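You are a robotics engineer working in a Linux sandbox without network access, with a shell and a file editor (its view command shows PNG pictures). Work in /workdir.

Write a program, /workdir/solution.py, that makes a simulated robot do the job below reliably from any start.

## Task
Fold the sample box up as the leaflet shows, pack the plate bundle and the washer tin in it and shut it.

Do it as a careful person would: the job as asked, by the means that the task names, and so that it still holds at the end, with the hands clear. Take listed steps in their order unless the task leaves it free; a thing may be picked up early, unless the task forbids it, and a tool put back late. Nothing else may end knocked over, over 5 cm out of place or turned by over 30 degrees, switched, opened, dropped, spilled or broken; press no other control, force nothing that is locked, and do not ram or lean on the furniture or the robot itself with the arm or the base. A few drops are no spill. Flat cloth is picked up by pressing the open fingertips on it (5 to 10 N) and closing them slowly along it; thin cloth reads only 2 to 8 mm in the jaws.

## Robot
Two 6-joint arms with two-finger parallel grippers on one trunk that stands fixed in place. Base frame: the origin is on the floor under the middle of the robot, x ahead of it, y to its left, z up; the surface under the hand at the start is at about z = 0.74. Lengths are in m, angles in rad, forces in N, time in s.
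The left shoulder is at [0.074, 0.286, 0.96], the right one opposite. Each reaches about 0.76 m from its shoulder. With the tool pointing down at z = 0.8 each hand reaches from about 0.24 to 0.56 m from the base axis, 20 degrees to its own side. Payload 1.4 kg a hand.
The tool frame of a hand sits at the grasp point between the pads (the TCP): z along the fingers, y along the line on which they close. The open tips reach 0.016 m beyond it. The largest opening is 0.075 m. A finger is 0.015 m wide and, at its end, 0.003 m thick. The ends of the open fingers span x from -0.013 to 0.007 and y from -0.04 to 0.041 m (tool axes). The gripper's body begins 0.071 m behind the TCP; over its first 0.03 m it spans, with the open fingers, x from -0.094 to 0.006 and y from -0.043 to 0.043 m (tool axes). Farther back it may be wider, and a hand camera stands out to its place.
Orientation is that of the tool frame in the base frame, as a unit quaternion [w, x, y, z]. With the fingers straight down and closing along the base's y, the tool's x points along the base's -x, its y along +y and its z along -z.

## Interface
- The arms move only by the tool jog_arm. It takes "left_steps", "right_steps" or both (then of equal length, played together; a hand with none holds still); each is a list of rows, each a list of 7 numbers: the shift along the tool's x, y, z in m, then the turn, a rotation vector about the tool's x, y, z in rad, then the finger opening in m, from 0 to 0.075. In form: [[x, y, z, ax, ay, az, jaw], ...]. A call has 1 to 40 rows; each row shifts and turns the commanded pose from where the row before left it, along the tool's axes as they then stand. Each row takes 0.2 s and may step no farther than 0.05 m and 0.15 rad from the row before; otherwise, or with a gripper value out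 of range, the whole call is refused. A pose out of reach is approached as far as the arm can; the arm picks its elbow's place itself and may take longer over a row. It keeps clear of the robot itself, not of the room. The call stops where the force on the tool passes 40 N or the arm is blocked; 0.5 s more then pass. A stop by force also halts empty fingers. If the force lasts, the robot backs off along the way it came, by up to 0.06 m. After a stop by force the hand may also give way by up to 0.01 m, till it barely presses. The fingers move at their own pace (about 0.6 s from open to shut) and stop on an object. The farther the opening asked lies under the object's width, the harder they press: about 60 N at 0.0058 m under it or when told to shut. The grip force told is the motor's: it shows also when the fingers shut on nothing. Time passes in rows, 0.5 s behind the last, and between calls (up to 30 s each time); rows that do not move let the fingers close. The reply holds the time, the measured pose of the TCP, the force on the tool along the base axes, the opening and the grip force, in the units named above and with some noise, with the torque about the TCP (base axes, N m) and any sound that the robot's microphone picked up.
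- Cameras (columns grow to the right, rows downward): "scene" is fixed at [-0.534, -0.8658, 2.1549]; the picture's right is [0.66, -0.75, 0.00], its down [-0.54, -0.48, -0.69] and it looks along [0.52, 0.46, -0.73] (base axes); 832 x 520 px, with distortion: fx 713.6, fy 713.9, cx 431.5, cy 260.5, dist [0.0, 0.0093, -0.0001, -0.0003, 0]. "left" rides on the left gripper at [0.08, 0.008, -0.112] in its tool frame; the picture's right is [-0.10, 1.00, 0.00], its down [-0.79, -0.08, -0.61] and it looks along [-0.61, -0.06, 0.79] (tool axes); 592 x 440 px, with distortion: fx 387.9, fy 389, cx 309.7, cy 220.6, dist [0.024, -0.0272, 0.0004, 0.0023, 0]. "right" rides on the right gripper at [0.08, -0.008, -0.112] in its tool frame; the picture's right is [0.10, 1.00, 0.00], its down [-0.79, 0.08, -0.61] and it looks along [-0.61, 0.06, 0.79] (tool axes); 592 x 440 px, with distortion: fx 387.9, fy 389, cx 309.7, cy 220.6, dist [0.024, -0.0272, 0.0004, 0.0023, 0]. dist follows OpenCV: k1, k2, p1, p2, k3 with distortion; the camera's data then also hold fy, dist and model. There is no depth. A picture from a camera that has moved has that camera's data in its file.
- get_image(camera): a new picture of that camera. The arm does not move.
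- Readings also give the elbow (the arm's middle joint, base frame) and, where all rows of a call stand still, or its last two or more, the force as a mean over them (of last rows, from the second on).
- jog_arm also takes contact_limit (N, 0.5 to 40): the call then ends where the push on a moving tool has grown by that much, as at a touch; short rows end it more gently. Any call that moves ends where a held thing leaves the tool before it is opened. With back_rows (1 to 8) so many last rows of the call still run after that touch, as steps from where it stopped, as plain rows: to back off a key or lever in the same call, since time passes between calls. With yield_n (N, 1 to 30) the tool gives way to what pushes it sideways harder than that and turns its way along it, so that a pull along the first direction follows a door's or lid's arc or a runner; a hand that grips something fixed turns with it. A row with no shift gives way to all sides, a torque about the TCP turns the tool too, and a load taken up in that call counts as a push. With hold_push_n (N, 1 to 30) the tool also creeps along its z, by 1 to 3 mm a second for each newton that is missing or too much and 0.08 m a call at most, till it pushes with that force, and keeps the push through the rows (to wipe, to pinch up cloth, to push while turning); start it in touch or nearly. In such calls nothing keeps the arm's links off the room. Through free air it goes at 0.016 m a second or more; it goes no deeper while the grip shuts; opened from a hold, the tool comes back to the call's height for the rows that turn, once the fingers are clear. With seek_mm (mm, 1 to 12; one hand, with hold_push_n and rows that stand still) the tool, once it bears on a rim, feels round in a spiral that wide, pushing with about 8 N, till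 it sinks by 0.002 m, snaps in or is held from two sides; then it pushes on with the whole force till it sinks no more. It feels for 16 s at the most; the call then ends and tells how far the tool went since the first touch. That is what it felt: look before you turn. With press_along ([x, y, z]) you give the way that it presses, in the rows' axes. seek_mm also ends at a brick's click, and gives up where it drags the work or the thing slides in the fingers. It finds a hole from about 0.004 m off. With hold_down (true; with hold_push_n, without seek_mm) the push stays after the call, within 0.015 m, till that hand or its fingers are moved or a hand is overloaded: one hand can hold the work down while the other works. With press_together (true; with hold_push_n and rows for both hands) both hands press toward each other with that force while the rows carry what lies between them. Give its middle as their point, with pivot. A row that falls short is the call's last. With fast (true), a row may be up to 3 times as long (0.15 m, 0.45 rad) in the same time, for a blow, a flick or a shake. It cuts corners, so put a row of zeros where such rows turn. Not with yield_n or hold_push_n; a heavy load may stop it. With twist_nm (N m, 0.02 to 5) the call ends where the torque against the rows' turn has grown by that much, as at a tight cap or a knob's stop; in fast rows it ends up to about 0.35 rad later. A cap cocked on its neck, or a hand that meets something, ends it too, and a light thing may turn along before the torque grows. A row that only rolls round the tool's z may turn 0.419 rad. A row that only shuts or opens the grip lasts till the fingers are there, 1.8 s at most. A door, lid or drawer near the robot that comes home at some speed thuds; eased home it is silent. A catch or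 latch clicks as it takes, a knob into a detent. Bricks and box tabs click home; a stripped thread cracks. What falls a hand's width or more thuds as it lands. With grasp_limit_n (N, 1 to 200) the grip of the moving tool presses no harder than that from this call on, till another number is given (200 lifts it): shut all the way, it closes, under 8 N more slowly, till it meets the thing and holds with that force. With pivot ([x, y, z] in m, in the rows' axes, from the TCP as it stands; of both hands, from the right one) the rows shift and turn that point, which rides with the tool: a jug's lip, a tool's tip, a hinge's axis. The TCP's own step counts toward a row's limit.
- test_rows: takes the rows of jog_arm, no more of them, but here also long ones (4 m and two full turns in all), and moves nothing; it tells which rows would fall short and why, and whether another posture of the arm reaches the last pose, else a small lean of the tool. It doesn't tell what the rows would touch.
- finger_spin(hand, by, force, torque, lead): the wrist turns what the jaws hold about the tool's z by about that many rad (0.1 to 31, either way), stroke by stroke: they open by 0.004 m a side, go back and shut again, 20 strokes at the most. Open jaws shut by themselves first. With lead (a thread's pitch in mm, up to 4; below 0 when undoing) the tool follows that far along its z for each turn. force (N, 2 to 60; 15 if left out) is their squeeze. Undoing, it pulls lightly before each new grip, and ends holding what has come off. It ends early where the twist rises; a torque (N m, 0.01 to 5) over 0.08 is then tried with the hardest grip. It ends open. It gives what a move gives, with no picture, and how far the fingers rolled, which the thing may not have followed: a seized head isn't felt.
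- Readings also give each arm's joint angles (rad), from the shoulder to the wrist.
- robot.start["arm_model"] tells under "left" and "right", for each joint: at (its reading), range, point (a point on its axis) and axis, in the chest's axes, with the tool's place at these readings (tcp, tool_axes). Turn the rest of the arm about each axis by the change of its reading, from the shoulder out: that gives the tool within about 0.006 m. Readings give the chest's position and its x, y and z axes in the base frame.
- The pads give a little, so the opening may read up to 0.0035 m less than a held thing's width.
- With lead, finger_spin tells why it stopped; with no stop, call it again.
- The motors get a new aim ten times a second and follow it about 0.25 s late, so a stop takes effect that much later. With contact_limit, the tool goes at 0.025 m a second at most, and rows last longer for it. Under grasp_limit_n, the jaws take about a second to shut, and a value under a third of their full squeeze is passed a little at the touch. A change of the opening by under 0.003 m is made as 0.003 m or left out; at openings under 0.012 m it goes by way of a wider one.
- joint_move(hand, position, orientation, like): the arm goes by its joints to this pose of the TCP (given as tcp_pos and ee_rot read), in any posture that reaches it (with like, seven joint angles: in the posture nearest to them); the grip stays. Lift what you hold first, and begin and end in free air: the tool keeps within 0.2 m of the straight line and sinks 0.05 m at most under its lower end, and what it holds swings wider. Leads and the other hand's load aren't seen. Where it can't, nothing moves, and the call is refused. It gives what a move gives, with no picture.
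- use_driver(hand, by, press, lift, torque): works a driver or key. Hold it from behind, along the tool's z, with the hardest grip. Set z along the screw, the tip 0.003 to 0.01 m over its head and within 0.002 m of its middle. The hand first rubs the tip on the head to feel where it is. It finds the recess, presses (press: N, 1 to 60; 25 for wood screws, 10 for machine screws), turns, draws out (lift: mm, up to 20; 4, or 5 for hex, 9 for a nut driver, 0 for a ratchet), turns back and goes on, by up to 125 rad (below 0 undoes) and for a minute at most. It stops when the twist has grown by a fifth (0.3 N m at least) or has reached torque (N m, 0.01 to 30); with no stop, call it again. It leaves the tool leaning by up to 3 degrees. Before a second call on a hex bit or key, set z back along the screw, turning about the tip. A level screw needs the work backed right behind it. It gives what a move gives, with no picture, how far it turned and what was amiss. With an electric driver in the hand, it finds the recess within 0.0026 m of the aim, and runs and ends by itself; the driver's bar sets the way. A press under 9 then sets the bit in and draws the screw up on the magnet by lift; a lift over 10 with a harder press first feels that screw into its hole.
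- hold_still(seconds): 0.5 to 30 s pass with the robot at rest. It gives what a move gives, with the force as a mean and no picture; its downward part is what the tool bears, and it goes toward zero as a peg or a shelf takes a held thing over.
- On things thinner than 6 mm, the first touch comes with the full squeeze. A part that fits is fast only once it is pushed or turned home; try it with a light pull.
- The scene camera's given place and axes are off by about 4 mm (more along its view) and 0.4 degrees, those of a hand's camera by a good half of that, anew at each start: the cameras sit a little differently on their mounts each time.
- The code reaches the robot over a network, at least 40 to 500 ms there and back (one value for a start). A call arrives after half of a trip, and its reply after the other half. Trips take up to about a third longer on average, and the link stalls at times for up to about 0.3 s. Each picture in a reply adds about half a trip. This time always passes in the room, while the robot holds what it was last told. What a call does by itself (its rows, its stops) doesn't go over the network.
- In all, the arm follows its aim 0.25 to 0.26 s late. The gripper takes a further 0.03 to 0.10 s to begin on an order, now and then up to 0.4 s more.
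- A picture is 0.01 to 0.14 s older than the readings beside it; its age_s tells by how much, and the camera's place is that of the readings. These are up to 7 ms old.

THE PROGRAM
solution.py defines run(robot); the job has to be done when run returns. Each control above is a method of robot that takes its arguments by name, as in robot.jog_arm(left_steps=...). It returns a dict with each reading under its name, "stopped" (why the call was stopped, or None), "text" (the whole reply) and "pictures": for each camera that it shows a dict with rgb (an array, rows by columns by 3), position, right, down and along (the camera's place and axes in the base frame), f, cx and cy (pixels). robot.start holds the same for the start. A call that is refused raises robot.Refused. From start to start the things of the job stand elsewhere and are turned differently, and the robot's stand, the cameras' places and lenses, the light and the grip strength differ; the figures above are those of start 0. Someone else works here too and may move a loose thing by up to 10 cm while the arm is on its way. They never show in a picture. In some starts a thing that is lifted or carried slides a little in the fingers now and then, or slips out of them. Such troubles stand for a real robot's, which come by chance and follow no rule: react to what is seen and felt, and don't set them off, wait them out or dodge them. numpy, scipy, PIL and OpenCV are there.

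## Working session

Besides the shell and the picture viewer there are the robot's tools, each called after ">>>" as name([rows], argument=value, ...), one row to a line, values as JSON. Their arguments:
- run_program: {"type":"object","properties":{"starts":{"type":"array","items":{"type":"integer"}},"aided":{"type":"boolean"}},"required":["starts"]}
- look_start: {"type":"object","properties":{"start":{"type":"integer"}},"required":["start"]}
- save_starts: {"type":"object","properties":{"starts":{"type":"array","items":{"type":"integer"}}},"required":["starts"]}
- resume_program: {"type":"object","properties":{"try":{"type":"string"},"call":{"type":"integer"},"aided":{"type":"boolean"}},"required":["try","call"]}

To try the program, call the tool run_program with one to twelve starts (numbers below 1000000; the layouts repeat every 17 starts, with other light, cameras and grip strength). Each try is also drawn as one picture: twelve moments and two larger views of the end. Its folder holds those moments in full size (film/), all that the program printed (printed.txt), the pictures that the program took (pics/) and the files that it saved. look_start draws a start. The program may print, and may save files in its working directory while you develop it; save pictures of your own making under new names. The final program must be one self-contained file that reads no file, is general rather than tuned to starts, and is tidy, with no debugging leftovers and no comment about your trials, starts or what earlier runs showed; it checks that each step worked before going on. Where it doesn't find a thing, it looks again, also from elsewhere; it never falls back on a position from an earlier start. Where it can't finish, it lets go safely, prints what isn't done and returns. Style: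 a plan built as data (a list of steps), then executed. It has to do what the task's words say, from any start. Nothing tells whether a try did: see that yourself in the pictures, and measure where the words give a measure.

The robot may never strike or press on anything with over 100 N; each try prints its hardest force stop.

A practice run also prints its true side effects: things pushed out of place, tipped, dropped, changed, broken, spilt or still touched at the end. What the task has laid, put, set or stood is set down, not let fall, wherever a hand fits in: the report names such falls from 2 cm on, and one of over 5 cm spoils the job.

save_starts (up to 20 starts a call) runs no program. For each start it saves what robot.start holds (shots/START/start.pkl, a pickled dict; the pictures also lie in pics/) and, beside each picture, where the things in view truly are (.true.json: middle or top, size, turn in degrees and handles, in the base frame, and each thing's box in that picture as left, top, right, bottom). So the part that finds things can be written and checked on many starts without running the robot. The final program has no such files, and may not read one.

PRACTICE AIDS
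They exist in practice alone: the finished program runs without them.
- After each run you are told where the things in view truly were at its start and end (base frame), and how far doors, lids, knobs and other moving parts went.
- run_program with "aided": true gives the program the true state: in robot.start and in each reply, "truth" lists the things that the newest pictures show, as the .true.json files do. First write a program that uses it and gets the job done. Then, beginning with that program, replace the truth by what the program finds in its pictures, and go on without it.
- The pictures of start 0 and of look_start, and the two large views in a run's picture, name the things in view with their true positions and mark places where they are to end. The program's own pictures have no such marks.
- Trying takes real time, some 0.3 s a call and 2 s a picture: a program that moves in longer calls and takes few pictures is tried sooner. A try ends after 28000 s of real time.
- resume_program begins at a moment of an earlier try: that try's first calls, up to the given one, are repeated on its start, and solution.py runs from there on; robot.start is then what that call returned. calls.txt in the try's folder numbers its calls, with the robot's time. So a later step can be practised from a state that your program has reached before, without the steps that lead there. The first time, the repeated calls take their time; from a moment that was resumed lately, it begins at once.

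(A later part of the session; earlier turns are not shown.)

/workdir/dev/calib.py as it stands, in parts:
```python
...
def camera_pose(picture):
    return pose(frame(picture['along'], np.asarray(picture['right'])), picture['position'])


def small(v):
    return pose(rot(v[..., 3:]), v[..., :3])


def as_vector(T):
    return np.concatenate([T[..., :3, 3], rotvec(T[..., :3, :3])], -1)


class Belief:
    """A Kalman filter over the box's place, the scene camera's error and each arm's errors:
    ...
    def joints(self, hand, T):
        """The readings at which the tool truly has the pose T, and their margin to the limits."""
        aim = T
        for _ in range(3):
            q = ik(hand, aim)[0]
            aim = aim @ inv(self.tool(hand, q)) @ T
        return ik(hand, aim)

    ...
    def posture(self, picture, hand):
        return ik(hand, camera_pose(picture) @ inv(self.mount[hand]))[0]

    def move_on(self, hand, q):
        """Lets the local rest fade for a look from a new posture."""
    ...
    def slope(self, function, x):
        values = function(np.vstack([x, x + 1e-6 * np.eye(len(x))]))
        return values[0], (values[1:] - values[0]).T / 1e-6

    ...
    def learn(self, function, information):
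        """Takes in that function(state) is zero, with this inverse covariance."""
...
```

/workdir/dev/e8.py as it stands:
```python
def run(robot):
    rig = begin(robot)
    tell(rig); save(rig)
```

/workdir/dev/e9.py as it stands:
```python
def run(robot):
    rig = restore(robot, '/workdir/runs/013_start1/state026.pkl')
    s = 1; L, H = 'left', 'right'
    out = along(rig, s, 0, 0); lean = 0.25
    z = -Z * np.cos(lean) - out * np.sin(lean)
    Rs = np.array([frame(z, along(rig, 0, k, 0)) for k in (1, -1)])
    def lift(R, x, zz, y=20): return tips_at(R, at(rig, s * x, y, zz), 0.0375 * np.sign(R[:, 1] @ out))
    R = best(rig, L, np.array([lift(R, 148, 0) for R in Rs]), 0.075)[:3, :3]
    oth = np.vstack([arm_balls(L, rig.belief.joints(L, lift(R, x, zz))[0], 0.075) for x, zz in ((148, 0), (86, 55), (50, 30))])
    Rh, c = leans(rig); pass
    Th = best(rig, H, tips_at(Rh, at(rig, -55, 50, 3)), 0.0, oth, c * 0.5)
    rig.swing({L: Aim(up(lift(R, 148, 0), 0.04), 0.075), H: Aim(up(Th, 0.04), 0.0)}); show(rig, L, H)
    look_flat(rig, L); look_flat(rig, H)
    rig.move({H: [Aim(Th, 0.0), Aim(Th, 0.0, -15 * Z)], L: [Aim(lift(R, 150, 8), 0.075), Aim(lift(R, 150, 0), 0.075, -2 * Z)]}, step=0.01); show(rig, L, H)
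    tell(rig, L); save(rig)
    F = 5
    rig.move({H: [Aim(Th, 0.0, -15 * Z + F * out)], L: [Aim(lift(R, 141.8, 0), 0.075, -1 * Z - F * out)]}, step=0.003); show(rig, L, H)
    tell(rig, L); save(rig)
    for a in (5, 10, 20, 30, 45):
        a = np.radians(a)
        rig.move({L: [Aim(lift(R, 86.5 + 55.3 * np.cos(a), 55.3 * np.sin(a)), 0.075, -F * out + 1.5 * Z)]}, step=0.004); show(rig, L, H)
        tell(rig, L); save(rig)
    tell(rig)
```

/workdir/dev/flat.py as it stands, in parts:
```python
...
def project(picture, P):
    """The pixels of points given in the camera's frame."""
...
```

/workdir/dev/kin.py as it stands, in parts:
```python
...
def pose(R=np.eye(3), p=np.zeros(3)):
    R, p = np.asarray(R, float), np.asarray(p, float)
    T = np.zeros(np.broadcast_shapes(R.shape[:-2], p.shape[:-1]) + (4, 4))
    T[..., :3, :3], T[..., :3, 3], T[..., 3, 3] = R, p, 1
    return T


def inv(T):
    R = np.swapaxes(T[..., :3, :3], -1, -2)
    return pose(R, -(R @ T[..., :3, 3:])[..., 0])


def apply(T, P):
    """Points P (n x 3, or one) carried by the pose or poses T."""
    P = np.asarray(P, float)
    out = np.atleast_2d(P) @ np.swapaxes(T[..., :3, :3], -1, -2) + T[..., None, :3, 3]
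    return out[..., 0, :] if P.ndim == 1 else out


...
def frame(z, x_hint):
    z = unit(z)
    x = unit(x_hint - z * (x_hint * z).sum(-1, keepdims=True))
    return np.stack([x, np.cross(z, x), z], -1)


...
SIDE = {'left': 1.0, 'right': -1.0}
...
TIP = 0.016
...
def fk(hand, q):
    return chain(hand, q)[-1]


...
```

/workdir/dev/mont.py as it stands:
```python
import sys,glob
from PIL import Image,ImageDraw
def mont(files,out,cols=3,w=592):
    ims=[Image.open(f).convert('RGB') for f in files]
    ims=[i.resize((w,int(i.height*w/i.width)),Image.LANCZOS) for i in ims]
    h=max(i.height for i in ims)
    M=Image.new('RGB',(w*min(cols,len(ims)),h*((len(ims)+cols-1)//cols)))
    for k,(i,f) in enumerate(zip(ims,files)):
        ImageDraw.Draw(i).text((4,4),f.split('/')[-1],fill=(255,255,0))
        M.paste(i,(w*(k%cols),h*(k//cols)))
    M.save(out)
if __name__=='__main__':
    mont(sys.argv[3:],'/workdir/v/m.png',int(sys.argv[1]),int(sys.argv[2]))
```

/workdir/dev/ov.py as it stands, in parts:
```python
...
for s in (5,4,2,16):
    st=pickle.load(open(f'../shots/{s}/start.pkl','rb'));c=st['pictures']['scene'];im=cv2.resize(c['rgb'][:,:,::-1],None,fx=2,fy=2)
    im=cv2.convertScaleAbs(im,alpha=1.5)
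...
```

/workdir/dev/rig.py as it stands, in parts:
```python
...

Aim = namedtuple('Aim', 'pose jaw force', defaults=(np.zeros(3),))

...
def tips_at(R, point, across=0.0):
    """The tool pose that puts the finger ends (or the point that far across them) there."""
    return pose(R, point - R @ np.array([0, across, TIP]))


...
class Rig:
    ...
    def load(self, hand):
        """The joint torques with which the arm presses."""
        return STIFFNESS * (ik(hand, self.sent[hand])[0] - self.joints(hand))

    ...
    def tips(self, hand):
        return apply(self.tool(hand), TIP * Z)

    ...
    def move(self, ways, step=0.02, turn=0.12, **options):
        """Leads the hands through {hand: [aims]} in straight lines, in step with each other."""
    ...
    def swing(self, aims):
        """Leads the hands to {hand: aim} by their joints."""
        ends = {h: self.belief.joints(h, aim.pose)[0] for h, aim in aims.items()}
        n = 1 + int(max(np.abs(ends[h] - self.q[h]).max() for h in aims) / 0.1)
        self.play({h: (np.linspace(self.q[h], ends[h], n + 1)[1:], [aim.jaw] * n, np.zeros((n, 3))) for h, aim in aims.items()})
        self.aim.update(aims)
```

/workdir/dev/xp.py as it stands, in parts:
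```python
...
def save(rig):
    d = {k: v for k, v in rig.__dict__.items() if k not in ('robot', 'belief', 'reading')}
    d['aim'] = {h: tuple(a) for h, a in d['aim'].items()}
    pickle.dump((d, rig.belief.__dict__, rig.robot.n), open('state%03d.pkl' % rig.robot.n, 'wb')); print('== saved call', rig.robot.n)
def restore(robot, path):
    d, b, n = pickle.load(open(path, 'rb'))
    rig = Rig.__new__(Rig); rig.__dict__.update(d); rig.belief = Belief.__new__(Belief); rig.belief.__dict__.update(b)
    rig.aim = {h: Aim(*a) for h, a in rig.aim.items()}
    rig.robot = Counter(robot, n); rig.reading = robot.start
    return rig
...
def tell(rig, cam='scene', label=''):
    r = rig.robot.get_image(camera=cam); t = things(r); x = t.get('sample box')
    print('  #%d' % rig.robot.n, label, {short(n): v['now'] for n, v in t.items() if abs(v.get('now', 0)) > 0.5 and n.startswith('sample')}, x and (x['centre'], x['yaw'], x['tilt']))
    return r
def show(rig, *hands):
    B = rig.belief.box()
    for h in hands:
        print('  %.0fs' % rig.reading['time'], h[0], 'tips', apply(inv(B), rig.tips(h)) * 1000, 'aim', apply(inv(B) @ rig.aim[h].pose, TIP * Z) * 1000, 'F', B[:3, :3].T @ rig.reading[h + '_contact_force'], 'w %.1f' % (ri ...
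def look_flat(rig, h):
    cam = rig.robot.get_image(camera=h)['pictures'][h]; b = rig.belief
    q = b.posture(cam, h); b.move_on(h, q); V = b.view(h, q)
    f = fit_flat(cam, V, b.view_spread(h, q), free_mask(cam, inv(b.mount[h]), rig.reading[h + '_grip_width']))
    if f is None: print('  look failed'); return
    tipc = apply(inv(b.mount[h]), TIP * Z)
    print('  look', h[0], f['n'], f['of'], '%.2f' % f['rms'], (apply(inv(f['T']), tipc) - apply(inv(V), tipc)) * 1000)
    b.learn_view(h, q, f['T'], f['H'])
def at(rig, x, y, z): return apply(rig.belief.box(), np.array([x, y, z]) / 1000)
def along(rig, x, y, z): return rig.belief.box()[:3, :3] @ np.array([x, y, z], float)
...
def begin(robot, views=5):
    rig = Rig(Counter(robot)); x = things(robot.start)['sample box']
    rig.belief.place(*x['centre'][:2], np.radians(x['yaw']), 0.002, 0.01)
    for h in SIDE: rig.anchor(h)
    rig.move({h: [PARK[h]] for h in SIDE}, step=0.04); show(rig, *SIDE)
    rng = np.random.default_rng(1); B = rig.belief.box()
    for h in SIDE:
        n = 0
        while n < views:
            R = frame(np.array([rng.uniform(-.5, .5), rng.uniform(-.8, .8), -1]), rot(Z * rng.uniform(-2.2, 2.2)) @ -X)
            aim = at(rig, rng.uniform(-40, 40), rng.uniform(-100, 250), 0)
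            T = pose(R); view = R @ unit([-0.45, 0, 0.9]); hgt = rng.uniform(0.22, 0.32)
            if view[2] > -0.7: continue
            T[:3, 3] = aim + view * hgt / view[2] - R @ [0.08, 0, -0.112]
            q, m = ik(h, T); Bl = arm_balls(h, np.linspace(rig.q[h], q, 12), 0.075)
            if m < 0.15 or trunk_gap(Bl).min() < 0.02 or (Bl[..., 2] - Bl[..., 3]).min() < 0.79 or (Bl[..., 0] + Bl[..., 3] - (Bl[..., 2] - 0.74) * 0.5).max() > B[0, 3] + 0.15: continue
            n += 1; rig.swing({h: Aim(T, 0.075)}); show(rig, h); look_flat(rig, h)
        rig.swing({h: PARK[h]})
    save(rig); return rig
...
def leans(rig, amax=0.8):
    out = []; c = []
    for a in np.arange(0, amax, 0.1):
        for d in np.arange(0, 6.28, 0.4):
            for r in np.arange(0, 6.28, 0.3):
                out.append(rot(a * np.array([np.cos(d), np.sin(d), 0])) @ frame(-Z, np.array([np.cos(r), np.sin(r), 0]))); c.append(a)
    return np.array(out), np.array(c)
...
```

>>> resume_program(try="015_start1", call=31)

```text
start 1: the program ran to its end; ended at 65 s after 10 calls; force stops 0; side effects: sample box is still touched; picture: runs/016_start1/film.png
truly, at the start (base frame, m): sample box middle [0.411, 0.174, 0.741], turned 177.0 degrees; plate bundle middle [0.301, -0.339, 0.748], turned 134.0 degrees; sample box inside top [0.411, 0.172, 0.743], turned 177.0 degrees; washer tin middle [0.417, -0.276, 0.748], turned -96.0 degrees; sample box right back ear middle [0.292, 0.072, 0.741], turned to 0.0 degrees (shut 90.0, open 0.0); sample box right side middle [0.297, 0.179, 0.741], turned to -0.0 degrees (shut 90.0, open 0.0); sample box back wall middle [0.406, 0.065, 0.741], turned to -0.0 degrees (shut 90.0, open 0.0); sample box right lid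 wing middle [0.298, -0.038, 0.741], turned to 0.0 degrees (shut 90.0, open 0.0); sample box lid middle [0.401, -0.039, 0.741], turned to 0.0 degrees (shut 90.0, open 0.0); sample box right front ear middle [0.302, 0.287, 0.741], turned to -0.0 degrees (shut 90.0, open 0.0); sample box front wall middle [0.416, 0.283, 0.741], turned to -0.0 degrees (shut 90.0, open 0.0); sample box left back ear middle [0.52, 0.062, 0.741], turned to 0.0 degrees (shut 90.0, open 0.0); sample box left side middle [0.525, 0.169, 0.741], turned to -0.0 degrees (shut 90.0, open 0.0); sample box wall top middle [0.417, 0.314, 0.741], turned to -0.0 degrees (shut 90.0, open 0.0); sample box left lid wing middle [0.504, -0.047, 0.741], turned to 0.0 degrees (shut 90.0, open 0.0); sample box lid flap middle [0.396, -0.138, 0.741], turned to 0.0 degrees (shut 90.0, open 0.0)
truly, at the end (base frame, m): sample box middle [0.411, 0.174, 0.741], turned 177.0 degrees; sample box inside top [0.41, 0.173, 0.743], turned 177.0 degrees; sample box right side middle [0.297, 0.179, 0.742], turned to 0.0 degrees (shut 90.0, open 0.0); sample box back wall middle [0.406, 0.065, 0.742], turned to 0.0 degrees (shut 90.0, open 0.0); sample box left back ear middle [0.52, 0.062, 0.742], turned to 0.1 degrees (shut 90.0, open 0.0); sample box left side middle [0.525, 0.169, 0.742], turned to 0.1 degrees (shut 90.0, open 0.0); sample box right back ear middle [0.292, 0.072, 0.742], turned to 0.0 degrees (shut 90.0, open 0.0); sample box right front ear middle [0.302, 0.287, 0.742], turned to -0.0 degrees (shut 90.0, open 0.0); sample box lid middle [0.401, -0.039, 0.742], turned to -0.0 degrees (shut 90.0, open 0.0); sample box left lid wing middle [0.504, -0.047, 0.742], turned to 0.0 degrees (shut 90.0, open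 0.0); sample box front wall middle [0.415, 0.283, 0.742], turned to -0.0 degrees (shut 90.0, open 0.0); sample box left front ear middle [0.529, 0.277, 0.742], turned to -0.0 degrees (shut 90.0, open 0.0); sample box wall top middle [0.417, 0.314, 0.742], turned to -0.0 degrees (shut 90.0, open 0.0); sample box right lid wing middle [0.298, -0.037, 0.742], turned to -0.0 degrees (shut 90.0, open 0.0); sample box inner wall middle [0.418, 0.345, 0.741], turned to -0.0 degrees (shut 90.0, open 0.0); folding leaflet middle [0.683, 0.025, 0.873], turned -98.0 degrees
truly, parts that move: sample box right back ear turns from 90 (shut) to 0 (open) degrees: 0 at the start, 0 to 0 on the way, 0 at the end; sample box right side turns from 90 (shut) to 0 (open) degrees: -0 at the start, -0 to -0 on the way, 0 at the end; sample box back wall turns from 90 (shut) to 0 (open) degrees: -0 at the start, -0 to 0.1 on the way, 0 at the end; sample box right lid wing turns from 90 (shut) to 0 (open) degrees: 0 at the start, 0 to 0 on the way, -0 at the end; sample box lid turns from 90 (shut) to 0 (open) degrees: 0 at the start, -0.1 to 0 on the way, -0 at the end; sample box right front ear turns from 90 (shut) to 0 (open) degrees: -0 at the start, -0 to -0 on the way, -0 at the end; sample box front wall turns from 90 (shut) to 0 (open) degrees: -0 at the start, -0 to -0 on the way, -0 at the end; sample box left back ear turns from 90 (shut) to 0 (open) degrees: 0 at the start, 0 to 0.1 on the way, 0.1 at the end
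9mm 23deg
time: 60.3
left_tcp_pos: [0.2908, 0.1484, 0.7712]
left_ee_rot: [0.106, 0.732, 0.666, 0.098]
left_contact_force: [0.4, -0.3, -0.9]
left_torque: [0.0, -0.01, 0.01]
left_grip_width: 0.0749
left_finger_force: 0.1
left_joint angles: [0.819, 0.321, 0.0, 2.457, 0.143, 1.765, -0.869]
left_elbow: [0.1311, 0.224, 1.2098]
right_tcp_pos: [0.4625, 0.1148, 0.767]
right_ee_rot: [0.012, -0.059, 0.925, 0.375]
right_contact_force: [-0.2, -1.0, -0.3]
right_torque: [0.05, -0.02, -0.07]
right_grip_width: 0.0
right_finger_force: 40.4
right_joint angles: [0.593, 1.264, 0.0, 0.888, 0.515, 0.941, 0.621]
right_elbow: [0.285, -0.1479, 1.04]
right joints allow a turn about the tool's z of: [1.396, -2.793]
chest position: [0.0, 0.0, 0.9601]
chest axes: [[1.0, 0.0, 0.0], [0.0, 1.0, 0.0], [0.0, 0.0, 1.0]]
stops so far: 1
stopped in row 1 (right hand): the arm was blocked; the commanded pose is now the measured one
  61s l tips [118.7  18.3  12.3] aim [113.7  20.    9.3] F [ 0.2 -0.1  4.2] w 74.9 lag 16mm 2deg
[ 0.2  2.2  0.8 -1.1 -1.5 -0.3]
  62s l tips [118.   18.8  12. ] aim [113.7  20.    9.3] F [-0.6 -0.5  6.7] w 74.6 lag 31mm 5deg
[-0.1  3.1  1.4 -0.  -3.  -0.8]
  63s l tips [117.7  19.9  11.8] aim [113.7  20.    9.3] F [-2.2  1.4 13.1] w 74.6 lag 45mm 8deg
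[-0.1  4.   2.1  1.  -4.6 -1.3]
  64s l tips [119.2  21.4  11.2] aim [113.7  20.    9.3] F [-3.7  0.3 16.8] w 74.2 lag 59mm 11deg
[-0.1  4.8  2.9  1.4 -5.9 -1.8]
an arm was stopped: time: 65.2
left_tcp_pos: [0.286, 0.1473, 0.767]
left_ee_rot: [0.099, 0.734, 0.668, 0.077]
left_contact_force: [3.7, -0.8, 21.9]
left_torque: [0.08, 0.66, 0.11]
left_grip_width: 0.0742
left_finger_force: 0.0
left_joint angles: [0.808, 0.328, 0.0, 2.457, 0.152, 1.719, -0.871]
left_elbow: [0.133, 0.2239, 1.2101]
left hand out of reach, approached as far as the arm can: row 2 (row 2: the arm would meet the robot's body; short by 0.008 m and 0.035 rad)
right_tcp_pos: [0.4614, 0.1115, 0.7636]
right_ee_rot: [0.009, -0.055, 0.93, 0.364]
right_contact_force: [-0.4, -0.3, -0.2]
right_torque: [0.05, 0.01, -0.01]
right_grip_width: 0.0
right_finger_force: 41.0
right_joint angles: [0.593, 1.265, 0.0, 0.888, 0.532, 0.96, 0.621]
right_elbow: [0.285, -0.1479, 1.04]
left joints allow a turn about the tool's z of: [0.0, -0.698]
chest position: [-0.0001, -0.0001, 0.9601]
chest axes: [[1.0, 0.0, 0.0001], [0.0, 1.0, 0.0001], [-0.0001, -0.0001, 1.0]]
stops so far: 1
  65s l tips [118.3  20.1  11.5] aim [113.7  20.    9.3] F [-3.7  0.7 21.9] w 74.2 lag 73mm 14deg
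```

```bash
cd /workdir; head -c 2500 runs/016_start1/printed.txt
```

```text
  56s l tips [117.6  18.1  11.8] aim [113.7  20.    9.3] F [1.8 0.2 9.3] w 74.9 lag 8mm 1deg
  56s r tips [-54.9  47.5   6.7] aim [-55.   49.9   3. ] F [-1.3 -0.5 17.4] w 0.0 lag 114mm 17deg
taken
  57s r tips [-54.9  47.9   6.4] aim [-55.   49.9   3. ] F [ 0.  0. 17.] w 0.0 lag 114mm 17deg
[  0.1   6.4   3.3   5.2 -10.1  -2.6]
  58s r tips [-53.9  46.8   6.4] aim [-55.   49.9   3. ] F [-0.9  0.2 17. ] w 0.0 lag 116mm 18deg
[ 0.3  6.6  3.3  6.3 -9.3 -2.6]
  58s r tips [-53.3  47.2   6.1] aim [-55.   49.9   3. ] F [-2.2 -0.2 17. ] w 0.0 lag 119mm 18deg
[ 0.6  6.6  3.9  6.7 -8.5 -2.5]
  59s r tips [-53.5  47.    5.9] aim [-55.   49.9   3. ] F [-2.9  0.6 16.1] w 0.0 lag 122mm 19deg
[ 0.9  6.7  4.   7.8 -7.7 -2.6]
an arm was stopped: stopped in row 1 (right hand): the arm was blocked; the commanded pose is now the measured one
  60s r tips [-59.2  39.2  18.2] aim [-55.   49.9   3. ] F [ 0.2  1.  -0.3] w 0.0 lag 139mm 23deg
time: 60.3
left_tcp_pos: [0.2908, 0.1484, 0.7712]
left_ee_rot: [0.106, 0.732, 0.666, 0.098]
left_contact_force: [0.4, -0.3, -0.9]
left_torque: [0.0, -0.01, 0.01]
left_grip_width: 0.0749
left_finger_force: 0.1
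left_joint angles: [0.819, 0.321, 0.0, 2.457, 0.143, 1.765, -0.869]
left_elbow: [0.1311, 0.224, 1.2098]
right_tcp_pos: [0.4625, 0.1148, 0.767]
right_ee_rot: [0.012, -0.059, 0.925, 0.375]
right_contact_force: [-0.2, -1.0, -0.3]
right_torque: [0.05, -0.02, -0.07]
right_grip_width: 0.0
right_finger_force: 40.4
right_joint angles: [0.593, 1.264, 0.0, 0.888, 0.515, 0.941, 0.621]
right_elbow: [0.285, -0.1479, 1.04]
right joints allow a turn about the tool's z of: [1.396, -2.793]
chest position: [0.0, 0.0, 0.9601]
chest axes: [[1.0, 0.0, 0.0], [0.0, 1.0, 0.0], [0.0, 0.0, 1.0]]
stops so far: 1
stopped in row 1 (right hand): the arm was blocked; the commanded pose is now the measured one
  61s l tips [118.7  18.3  12.3] aim [113.7  20.    9.3] F [ 0.2 -0.1  4.2] w 74.9 lag 16mm 2deg
[ 0.2  2.2  0.8 -1.1 -1.5 -0.3]
  62s l tips [118.   18.8  12. ] aim [113.7  20.    9.3] F [-0.6 -0.5  6.7] w 74.6 lag 31mm 5deg
[-0.1  3.1  1.4 -0.  -3.  -0.8]
  63s l tips [117.7  19.9  11.8] aim [113.7  20.    9.3] F [-2.2  1.4 13.1] w 74.6 lag 45mm 8deg
[-0.1  4.   2.1  1.  -4.6 -1.3]
  64s l tips [119.2  21.4  11.2] aim [113.7  20.    9.3] F [-3.7  0.3 16.8] w 74.2 lag 59mm 11deg
[-0.1  4.8  2.9  1.4 -5.9 -1.8]
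an arm was stopped: time: 65.2
left_tcp_pos: [0.286, 0.1473, 0.767]
left_ee_rot: [0.099, 0.734, 0.668, 0.077]
left_contact_force: [3.7, -0.8, 21.9]
left_
```

```bash
cd /workdir; ls runs/015_start1/pics runs/013_start1/pics; python3 dev/mont.py 2 800 runs/015_start1/pics/00{2,3,5}_*.png runs/015_start1/film/$(ls runs/015_start1/film | tail -1)
```

```text
runs/013_start1/pics:
000_left.json
000_left.png
000_right.json
000_right.png
000_scene.json
000_scene.png
006_left.json
006_left.png
008_left.json
008_left.png
011_left.json
011_left.png
013_left.json
013_left.png
015_left.json
015_left.png
019_right.json
019_right.png
022_right.json
022_right.png
024_right.json
024_right.png
027_right.json
027_right.png
029_right.json
029_right.png
032_scene.json
032_scene.png

runs/015_start1/pics:
034_scene.json
034_scene.png
037_left.json
037_left.png
038_right.json
038_right.png
040_left.json
040_left.pngTraceback (most recent call last):
  File "/workdir/dev/mont.py", line 13, in <module>
    mont(sys.argv[3:],'/workdir/v/m.png',int(sys.argv[1]),int(sys.argv[2]))
    ~~~~^^^^^^^^^^^^^^^^^^^^^^^^^^^^^^^^^^^^^^^^^^^^^^^^^^^^^^^^^^^^^^^^^^^
  File "/workdir/dev/mont.py", line 4, in mont
    ims=[Image.open(f).convert('RGB') for f in files]
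         ~~~~~~~~~~^^^
    fp = builtins.open(filename, "rb")
FileNotFoundError: [Errno 2] No such file or directory: 'runs/015_start1/pics/002_*.png'
```

View /workdir/v/m.png

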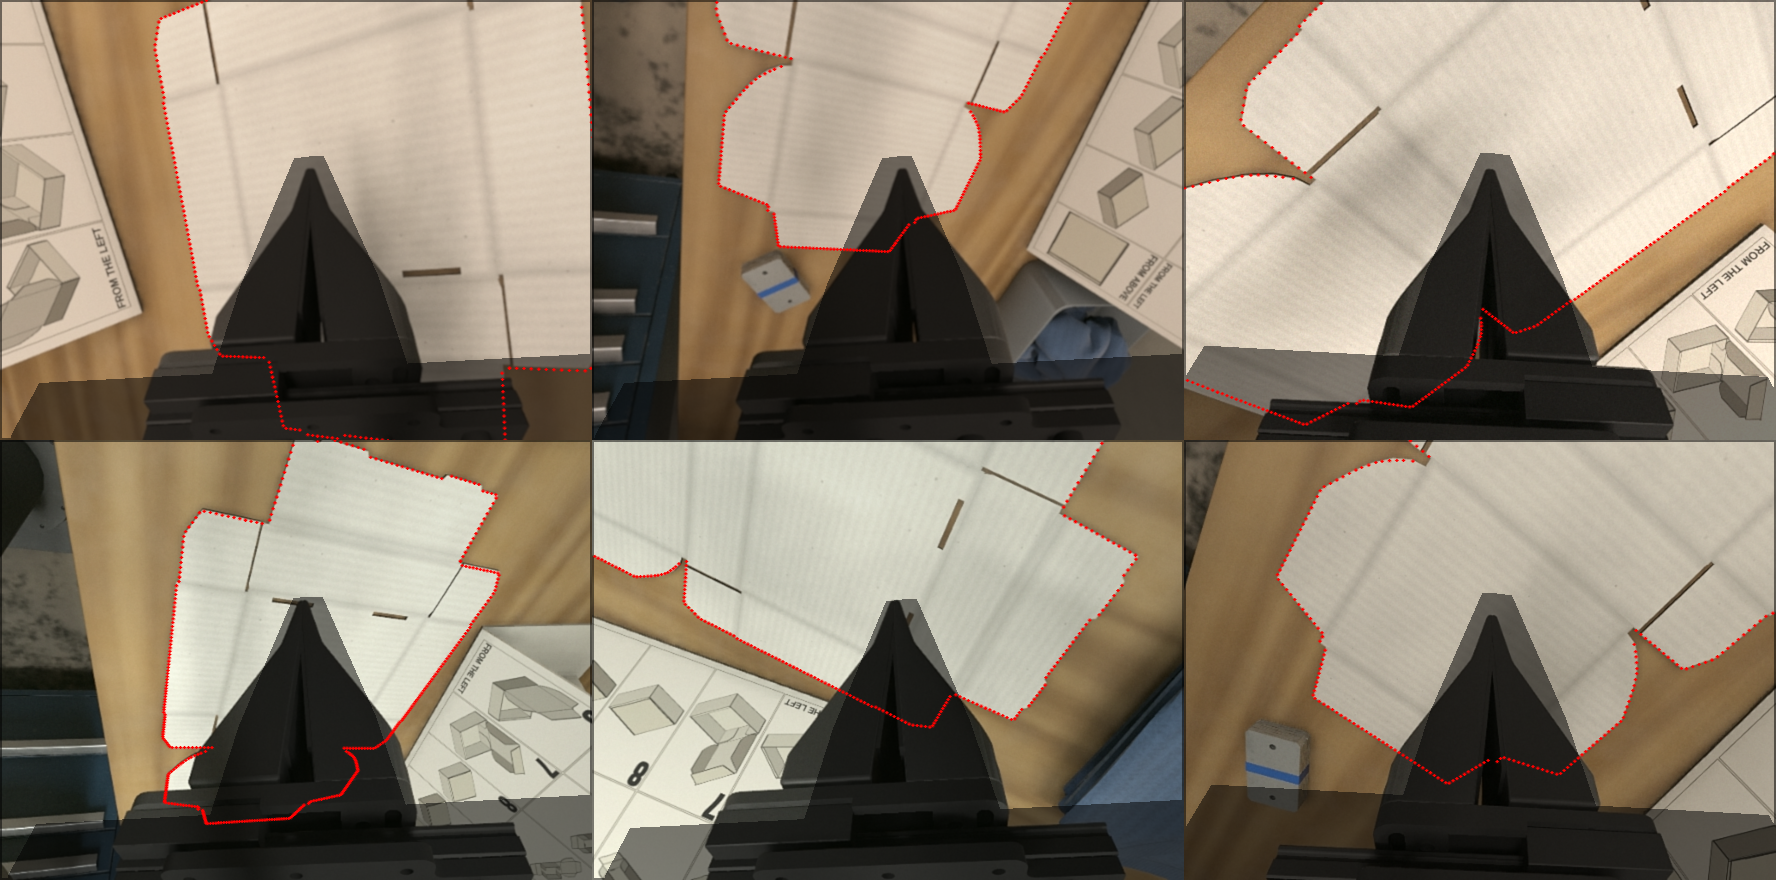

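```bash
cd /workdir; python3 - <<'E'
import cv2,numpy as np
a=cv2.imread('runs/015_start1/pics/037_left.png');b=cv2.imread('runs/015_start1/pics/040_left.png');c=cv2.imread('runs/015_start1/pics/038_right.png')
g=lambda im:(255*(im/255.)**0.55).astype(np.uint8)
top=np.hstack([a,b,c])
z=lambda im,x,y:cv2.resize(g(im[y:y+110,x:x+148]),None,fx=4,fy=4,interpolation=cv2.INTER_CUBIC)
cv2.imwrite('v/m.png',np.vstack([top,np.hstack([z(a,140,150),z(a,340,140),z(c,235,145)])]))
E
```

```text
(no output)
```

View /workdir/v/m.png

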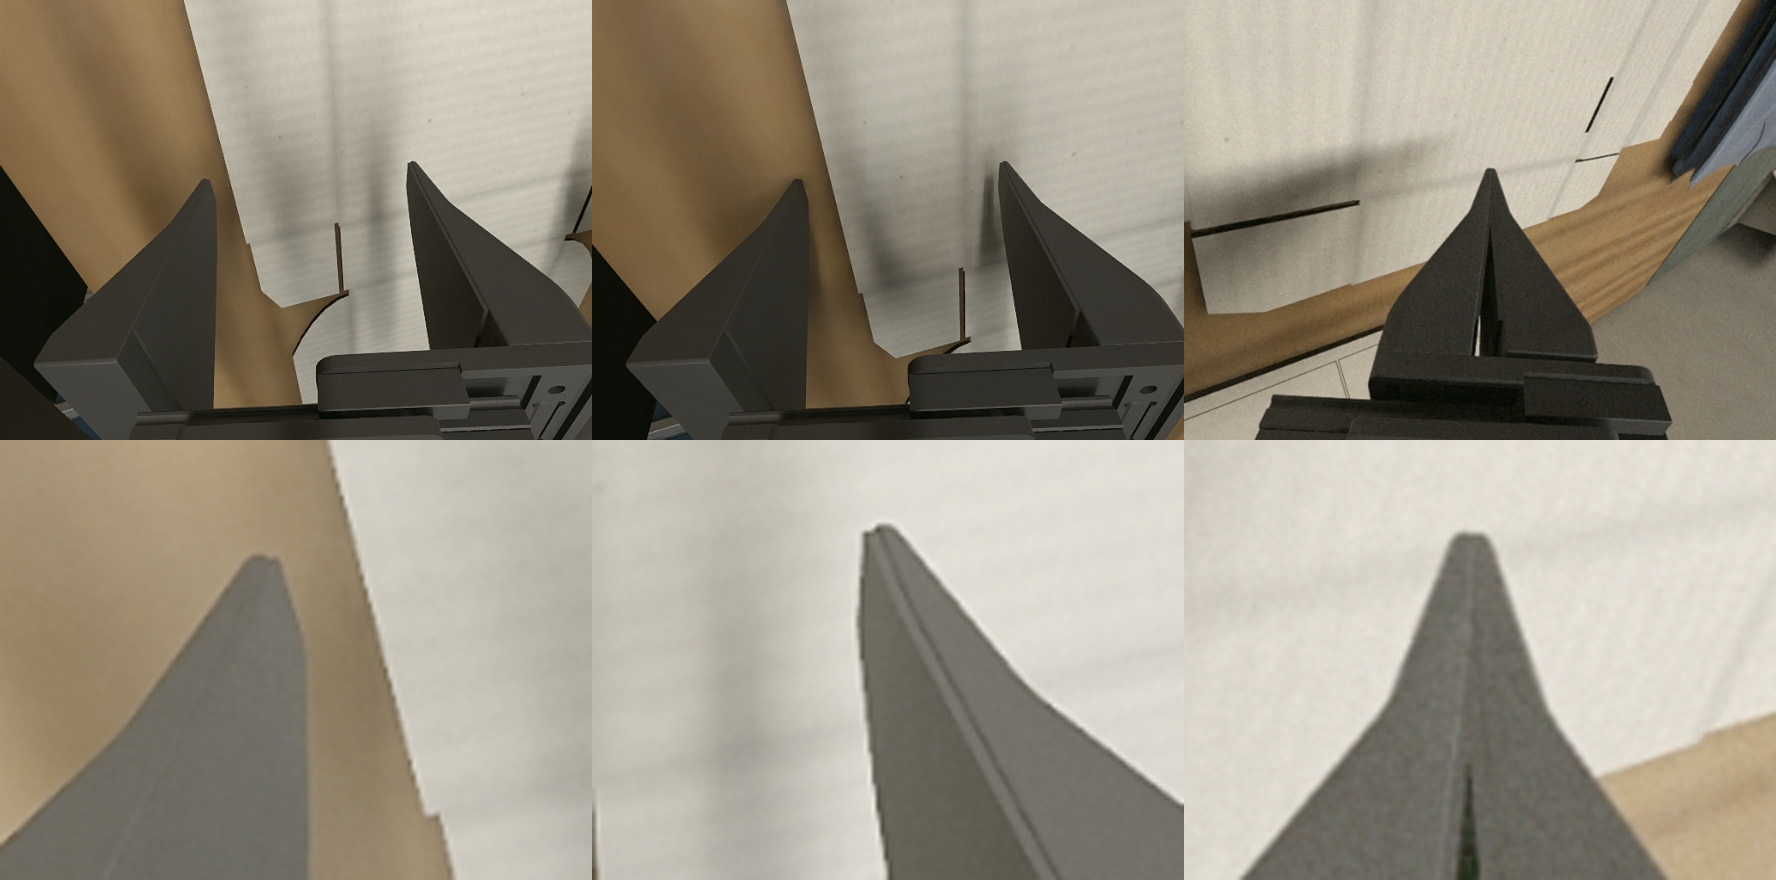

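```bash
cd /workdir/dev; cat > tips.py <<'E'


FINGER_END = np.array([0.0035, 0.0008, TIP])


def finger_end(picture, near):
    """The pixel at which a finger ends, close to this one; None against a dark or broken background."""
    u, v = np.round(near).astype(int) - [20, 22]
    patch = cv2.resize(picture['rgb'][v:v + 44, u:u + 40, 0].astype(np.float32), None, fx=4, fy=4, interpolation=cv2.INTER_CUBIC)
    dark, light = np.percentile(patch[-24:], 10), np.percentile(patch[:120], 35)
    count, labels, stats, _ = cv2.connectedComponentsWithStats((patch < (dark + light) / 2).astype(np.uint8))
    if light < dark + 45 or count < 2:
        return None
    blob = 1 + stats[1:, cv2.CC_STAT_AREA].argmax()
    top = stats[blob, cv2.CC_STAT_TOP]
    columns = np.nonzero(labels[top:top + 10] == blob)[1]
    if not 8 < top < 150 or not 12 < np.ptp(columns) < 48:
        return None
    return (np.array([columns.mean(), top]) - 1.5) / 4 + [u, v]
E
cat > t2.py <<'E'
import pickle,sys,time
for f in('kin','body','calib','flat','tips'): exec(open(f+'.py').read())
np.set_printoptions(precision=1,suppress=True,linewidth=200)
E=[]
for s in range(17):
    st=pickle.load(open(f'../shots/{s}/start.pkl','rb'));b=Belief(st);row=[]
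    for h in SIDE:
        cam=st['pictures'][h];w=st[h+'_grip_width']
        P=np.array([FINGER_END+[0,w/2,0],(FINGER_END+[0,w/2,0])*[1,-1,1]]);uv=project(cam,apply(inv(b.mount[h]),P))
        e=[finger_end(cam,p) for p in uv]
        row.append(str([None if x is None else x-p for x,p in zip(e,uv)]).replace('array',''))
        if all(x is not None for x in e):
            d=np.array(e)-uv;E.append([*d.mean(0),*(d[0]-d[1])])
    print(s,*row,cam['f'],cam['rgb'].shape,b.mount['right'][:3,3]*1000)
E=np.array(E);print(len(E),E.mean(0),E.std(0))
E
python3 t2.py
```

```text
0 [([ 0.6, -7.1]), ([-2.3, -7.1])] [([ 5.5, -3.3]), ([-3.2, -4.2])] 387.9 (440, 592, 3) [  79.6   -8.2 -112.6]
1 [([ 3.1, -3.3]), ([-4.8, -2.7])] [([ 1.7, -3.3]), ([-8.5, -4.4])] 387.9 (440, 592, 3) [  79.1   -7.3 -112.5]
2 [([1.8, 0.4]), ([-5.7,  0.7])] [([ 4.9, -0.9]), ([-3.8, -1.6])] 387.9 (440, 592, 3) [  79.4   -7.2 -112.4]
3 [None, ([ -6.8, -10.3])] [([ 2.3, -9.5]), ([ -4., -10.])] 387.9 (440, 592, 3) [  80.4   -7.8 -112.7]
4 [None, ([-5.7, -7.5])] [([ 6.8, -7.1]), ([-0.6, -7.6])] 387.9 (440, 592, 3) [  80.2   -7.7 -112.7]
5 [([10.7, -8.6]), ([-1.6, -7.6])] [([ 0.6, -3.4]), ([-11.3,  -5.4])] 387.9 (440, 592, 3) [  79.3   -8.2 -112.5]
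6 [None, ([-6.8, -3.2])] [([  5.6, -13.7]), ([ -5.7, -15.6])] 387.9 (440, 592, 3) [  79.8   -7.2 -112.3]
7 [([ 3.9, -6.8]), ([-12.8,  -5.9])] [([ 7.7, -0.8]), ([-1.3, -0.9])] 387.9 (440, 592, 3) [  79.5   -7.1 -112.5]
8 [([ 5.8, -7.5]), ([-3.5, -6.5])] [([-7.1, -2.4]), ([-9.8, -2.9])] 387.9 (440, 592, 3) [  79.1   -8.3 -112.4]
9 [None, ([-1.1, -4.1])] [([ 6.7, -2.4]), ([-1., -3.])] 387.9 (440, 592, 3) [  79.8   -7.4 -112.8]
10 [([-3.2, -6.7]), ([-6.4, -6.6])] [([ 3.8, -8.8]), ([ -9.1, -11.2])] 387.9 (440, 592, 3) [  79.9   -8.1 -112.7]
11 [None, ([ 2. , -3.3])] [([-0.2, -2.2]), ([-11.1,  -2.5])] 387.9 (440, 592, 3) [  78.8   -8.  -112.7]
12 [None, ([-12.6, -13.7])] [([-0.9,  1.7]), ([-10.4,   2. ])] 387.9 (440, 592, 3) [  79.8   -8.6 -112.7]
13 [([ 5.3, -8.6]), ([-0.8, -7.3])] [([ 3.1, -3.2]), ([-3.9, -3.6])] 387.9 (440, 592, 3) [  80.    -8.1 -113. ]
14 [None, ([ 4.3, -3.7])] [([1.8, 1. ]), ([-4.6, -0.1])] 387.9 (440, 592, 3) [  79.9   -7.  -112.7]
15 [([ 1.4, -5.4]), ([-4.8, -4.2])] [([ 7.4, -3.8]), ([-2. , -4.1])] 387.9 (440, 592, 3) [  79.    -7.6 -112.7]
16 [([-2.5, -6.2]), ([-10.6,  -4.8])] [([  8.6, -12.7]), ([ -2.9, -13.3])] 387.9 (440, 592, 3) [  80.3   -7.  -112.8]
27 [-1.1 -5.1  8.6  0.2] [3.4 3.9 3.1 1. ]
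```

```bash
cd /workdir/dev; cat > t2.py <<'E'
import pickle,sys,time
for f in('kin','body','calib','flat','tips'): exec(open(f+'.py').read())
from scipy.optimize import least_squares
np.set_printoptions(precision=2,suppress=True,linewidth=200)
D=[];M=[]
for s in range(17):
    st=pickle.load(open(f'../shots/{s}/start.pkl','rb'));b=Belief(st)
    for h in SIDE:
        cam=st['pictures'][h];w=st[h+'_grip_width'];am=st['arm_model'][h]
        C=pose(np.array(st['chest axes']).T,st['chest position'])
        T=C@pose(frame(np.array(am['tool_axes'][2]),np.array(am['tool_axes'][0])),am['tcp'])
        m=inv(T)@camera_pose(cam)
        if h=='left':M.append(np.r_[as_vector(m),as_vector(b.mount[h])]*1000)
        P=np.array([FINGER_END+[0,w/2,0],(FINGER_END+[0,w/2,0])*[1,-1,1]]);uv=project(cam,apply(inv(m),P))
        e=[finger_end(cam,p) for p in uv]
        if all(x is not None for x in e): D.append((cam,m,w,np.array(e)))
print(np.mean(M,0),'\n',np.std(M,0))
def res(p):
    return np.ravel([project(cam,apply(inv(m),np.array([[p[0],p[1]+w/2,TIP],[p[0],-p[1]-w/2,TIP]])))-e for cam,m,w,e in D])
print(least_squares(res,[0,0]).x*1000)
E
python3 t2.py
```

```text
[  79.64    7.77 -112.1  -496.34 -547.69 1601.7    79.66    7.78 -112.16 -496.52 -547.79 1601.64] 
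 [0.36 0.34 0.2  0.92 1.21 0.68 0.38 0.34 0.17 1.02 1.48 0.83]
[5.74 2.07]
```

```bash
cd /workdir/dev; python3 - <<'E'
s=open('tips.py').read()
s=s.replace("[0.0035, 0.0008, TIP]","[0.0057, 0.0021, TIP]")
s+='''

def learn_finger_ends(belief, hand, picture, jaw):
    """Fixes the camera's mount by where it sees the open fingers."""
    k = belief.AT[hand] + 18
    for side in (1, -1):
        end = (FINGER_END + Y * jaw / 2) * [1, side, 1]
        predicted = lambda x: project(picture, apply(inv(belief.mount[hand] @ small(x[..., k:k + 6])), end))
        near, J = belief.slope(predicted, belief.x)
        found = finger_end(picture, near)
        if found is not None and (found - near) @ np.linalg.solve(J @ belief.P @ J.T + np.eye(2), found - near) < 20:
            belief.learn(lambda x: predicted(x) - found, np.eye(2))
'''
open('tips.py','w').write(s)
s=open('xp.py').read()
s=s.replace("    q = b.posture(cam, h); b.move_on(h, q); V","    if rig.reading[h + '_grip_width'] > 0.07 and np.abs(rig.aim[h].force).max() == 0: learn_finger_ends(b, h, cam, rig.reading[h + '_grip_width'])\n    q = b.posture(cam, h); b.move_on(h, q); V")
s=s.replace("Aim(T, 0.075)}); show(rig, h); look_flat","Aim(T, 0.075)}); look_flat")
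open('xp.py','w').write(s)
s=open('rig.py').read()
s=s.replace("""        out = []
""","""        lead = np.linalg.norm((fk(hand, qs + push) - frames[6])[:, :3, 3], axis=1)
        push *= (MOST_LEAD / np.maximum(lead, MOST_LEAD))[:, None]
        out = []
""")
s=s.replace("Aim = named","MOST_LEAD = 0.095\nAim = named")
open('rig.py','w').write(s)
s=open('e9.py').read()
s=s.replace("restore(robot, '/workdir/runs/013_start1/state026.pkl')","begin(robot)")
open('e9.py','w').write(s)
E
cat > mk.sh <<'E'
#!/bin/bash
cd /workdir/dev; cat kin.py body.py calib.py flat.py tips.py rig.py xp.py "$@" > ../solution.py
E
./mk.sh e9.py
```

```text
(no output)
```

>>> run_program(starts=[1], aided=true)

```text
start 1: the program ran to its end; ended at 64 s after 43 calls; force stops 0; side effects: sample box is still touched; picture: runs/017_start1/film.png
truly, at the start (base frame, m): sample box middle [0.411, 0.174, 0.741], turned 177.0 degrees; plate bundle middle [0.301, -0.339, 0.748], turned 134.0 degrees; sample box inside top [0.411, 0.172, 0.743], turned 177.0 degrees; washer tin middle [0.417, -0.276, 0.748], turned -96.0 degrees; sample box right back ear middle [0.292, 0.072, 0.741], turned to 0.0 degrees (shut 90.0, open 0.0); sample box right side middle [0.297, 0.179, 0.741], turned to -0.0 degrees (shut 90.0, open 0.0); sample box back wall middle [0.406, 0.065, 0.741], turned to -0.0 degrees (shut 90.0, open 0.0); sample box right lid wing middle [0.298, -0.038, 0.741], turned to 0.0 degrees (shut 90.0, open 0.0); sample box lid middle [0.401, -0.039, 0.741], turned to 0.0 degrees (shut 90.0, open 0.0); sample box right front ear middle [0.302, 0.287, 0.741], turned to -0.0 degrees (shut 90.0, open 0.0); sample box front wall middle [0.416, 0.283,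 0.741], turned to -0.0 degrees (shut 90.0, open 0.0); sample box left back ear middle [0.52, 0.062, 0.741], turned to 0.0 degrees (shut 90.0, open 0.0); sample box left side middle [0.525, 0.169, 0.741], turned to -0.0 degrees (shut 90.0, open 0.0); sample box wall top middle [0.417, 0.314, 0.741], turned to -0.0 degrees (shut 90.0, open 0.0); sample box left lid wing middle [0.504, -0.047, 0.741], turned to 0.0 degrees (shut 90.0, open 0.0); sample box lid flap middle [0.396, -0.138, 0.741], turned to 0.0 degrees (shut 90.0, open 0.0)
truly, at the end (base frame, m): sample box middle [0.411, 0.174, 0.741], turned 177.0 degrees; sample box inside top [0.41, 0.173, 0.743], turned 177.0 degrees; sample box back wall middle [0.406, 0.065, 0.741], turned to 0.1 degrees (shut 90.0, open 0.0); sample box left back ear middle [0.52, 0.062, 0.742], turned to 0.1 degrees (shut 90.0, open 0.0); sample box left side middle [0.525, 0.169, 0.742], turned to 0.1 degrees (shut 90.0, open 0.0); sample box right side middle [0.297, 0.18, 0.742], turned to 0.0 degrees (shut 90.0, open 0.0); sample box right back ear middle [0.292, 0.072, 0.742], turned to 0.0 degrees (shut 90.0, open 0.0); sample box lid middle [0.401, -0.039, 0.742], turned to -0.0 degrees (shut 90.0, open 0.0); sample box left lid wing middle [0.504, -0.047, 0.741], turned to 0.0 degrees (shut 90.0, open 0.0); sample box right front ear middle [0.302, 0.287, 0.742], turned to -0.0 degrees (shut 90.0, open 0.0); sample box front wall middle [0.416, 0.283, 0.742], turned to -0.0 degrees (shut 90.0, open 0.0); sample box left front ear middle [0.529, 0.277, 0.742], turned to -0.0 degrees (shut 90.0, open 0.0); sample box wall top middle [0.417, 0.314, 0.742], turned to -0.0 degrees (shut 90.0, open 0.0); sample box right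 lid wing middle [0.298, -0.037, 0.742], turned to -0.0 degrees (shut 90.0, open 0.0); sample box inner wall middle [0.418, 0.345, 0.742], turned to -0.0 degrees (shut 90.0, open 0.0); folding leaflet middle [0.683, 0.025, 0.873], turned -98.0 degrees
truly, parts that move: sample box right back ear turns from 90 (shut) to 0 (open) degrees: 0 at the start, 0 to 0 on the way, 0 at the end; sample box right side turns from 90 (shut) to 0 (open) degrees: -0 at the start, -0 to 7.8 on the way, 0 at the end; sample box back wall turns from 90 (shut) to 0 (open) degrees: -0 at the start, -0 to 0.1 on the way, 0.1 at the end; sample box right lid wing turns from 90 (shut) to 0 (open) degrees: 0 at the start, 0 to 0 on the way, -0 at the end; sample box lid turns from 90 (shut) to 0 (open) degrees: 0 at the start, 0 to 0 on the way, -0 at the end; sample box right front ear turns from 90 (shut) to 0 (open) degrees: -0 at the start, -0 to -0 on the way, -0 at the end; sample box front wall turns from 90 (shut) to 0 (open) degrees: -0 at the start, -0 to -0 on the way, -0 at the end; sample box left back ear turns from 90 (shut) to 0 (open) degrees: 0 at the start, 0 to 0.1 on the way, 0.1 at the end
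l 100 103 0.25 [-0.7  0.2  0.2]
  look l 41 41 0.21 [0.7 1.7 1.4]
  look r 180 181 0.20 [-2.  -2.8  6.9]
  look r 83 88 0.13 [-0.6  0.1  1. ]
  look r 158 158 0.12 [-1.6  0.5 -2.3]
  look r 75 75 0.16 [ 1.5 -0.9 -1.2]
  look r 204 208 0.13 [-0.3 -0.2  0. ]
== saved call 25
  best left 1 margin 0.61 score 1.00 [-0.8  0.3  2.4  0.1  0.2  0.9]
  best right 2363 margin 0.27 score 0.18 [0.6 1.3 0.9 0.5 0.6 0.6]
  53s l tips [112.8  19.3  49.8] aim [111.7  20.   49.3] F [ 0.6  0.2 -0.1] w 74.9 lag 2mm 1deg
  53s r tips [-54.4  47.7  44.2] aim [-55.  50.  43.] F [3.4 1.7 0.3] w 0.0 lag 3mm 0deg
  look l 93 93 0.26 [-2.4  0.1  0.1]
  look r 103 103 0.16 [-1.7  0.3  0. ]
  56s l tips [117.5  17.5  11.1] aim [113.7  20.1   9.3] F [ 0.8 -0.1  7. ] w 74.9 lag 8mm 1deg
  56s r tips [-56.2  49.1   6. ] aim [-55.3  50.    3. ] F [ 1.6  2.1 14.3] w 0.0 lag 95mm 14deg
  #30  {} ([0.411, 0.174, 0.741], 177.0, 0)
== saved call 30
  57s l tips [105.9  16.5  11.2] aim [105.5  20.1   9.3] F [ 6.  -0.4  3.7] w 74.9 lag 32mm 7deg
  57s r tips [-54.4  47.2   6.3] aim [-55.3  50.    3. ] F [-5.   0.1 12.5] w 0.0 lag 96mm 15deg
  #32  {} ([0.411, 0.174, 0.741], 177.0, 0)
== saved call 32
  58s l tips [105.9  16.   15. ] aim [105.3  20.1  14.1] F [ 5.6 -0.6 -1.1] w 74.9 lag 43mm 9deg
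  58s r tips [-54.4  47.4   6. ] aim [-55.3  50.    3. ] F [-4.6  0.2 11.9] w 0.0 lag 95mm 15deg
  #34  {'rs': 3.9} ([0.411, 0.174, 0.741], 177.0, 0)
== saved call 34
  60s l tips [105.6  16.2  18.9] aim [104.6  20.1  18.9] F [ 4.4 -0.4 -3. ] w 74.9 lag 44mm 9deg
  60s r tips [-54.4  47.4   6.1] aim [-55.3  50.    3. ] F [-4.5  0.3 11.6] w 0.0 lag 95mm 15deg
  #36  {'rs': 7.8} ([0.411, 0.174, 0.741], 177.0, 0)
== saved call 36
  61s l tips [72.  32.4 43.9] aim [102.1  20.1  28.2] F [ 0.4 -0.5 -0.3] w 74.9 lag 10mm 2deg
  61s r tips [-54.3  47.4   6.1] aim [-55.3  50.    3. ] F [-3.8 -0.3 12.7] w 0.0 lag 95mm 15deg
  #38  {} ([0.411, 0.174, 0.741], 177.0, 0)
== saved call 38
  62s l tips [61.2 35.6 55.6] aim [98.1 20.1 36.9] F [ 0.2 -0.4 -0.1] w 74.9 lag 3mm 1deg
  62s r tips [-54.3  47.4   6.1] aim [-55.3  50.    3. ] F [-3.5 -1.  11.7] w 0.0 lag 95mm 15deg
  #40  {} ([0.411, 0.174, 0.741], 177.0, 0)
== saved call 40
  64s l tips [51.1 32.5 67.6] aim [89.3 20.1 48.4] F [-0.5 -0.  -0.6] w 74.9 lag 3mm 0deg
  64s r tips [-54.3  47.3   6.1] aim [-55.3  50.    3. ] F [-3.9 -0.9 12.1] w 0.0 lag 95mm 15deg
  #42  {} ([0.411, 0.174, 0.741], 177.0, 0)
== saved call 42
  #43  {} ([0.411, 0.174, 0.741], 177.0, 0)
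```

```bash
cd /workdir/dev; cat > e11.py <<'E'
def run(robot):
    rig = restore(robot, '/workdir/runs/017_start1/state025.pkl')
    s = 1; L = 'left'
    out = along(rig, s, 0, 0)
    def pinch(k, phi, w, dz=0, x=71):
        z = -Z * np.cos(phi) + out * np.sin(phi); R = frame(z, along(rig, 0, k, 0))
        return tips_at(R, at(rig, s * x, 0, 3 + dz), -w / 2 * np.sign(R[:, 1] @ out))
    k = -1
    print(rig.belief.joints(L, np.array([pinch(k, p, 0.075) for p in (0, 0.4, 0.8) for k in (1, -1)])))
    rig.swing({L: Aim(pinch(k, -0.04, 0.075, 40), 0.075)}); look_flat(rig, L)
    rig.move({L: [Aim(pinch(k, -0.04, 0.075, 0), 0.075), Aim(pinch(k, -0.04, 0.075, 0), 0.075, -18 * Z)]}, step=0.01); show(rig, L)
    tell(rig, L); save(rig)
    rig.move({L: [Aim(pinch(k, -0.04, 0.071, 0), 0.0, -18 * Z)] * 5}, grasp_limit_n=10); show(rig, L)
    tell(rig, L); save(rig)
    for th in (5, 10, 20, 30, 45, 60):
        a = np.radians(th); d = np.array([15.5 + 55.3 * np.cos(a), 55.3 * np.sin(a) - 3])
        rig.move({L: [Aim(pinch(k, np.arctan2(d[1], d[0]) + 0.02, np.hypot(*d) / 1000), 0.0, -18 * Z)]}, turn=0.05); show(rig, L)
        print(rig.reading['left_torque'], rig.reading['left_finger_force']); tell(rig, L); save(rig)
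    rig.move({L: [rig.aim[L]._replace(jaw=0.075)] * 3}); tell(rig, L)
    rig.robot.hold_still(seconds=10); tell(rig, L)
E
./mk.sh e11.py
```

```text
(no output)
```

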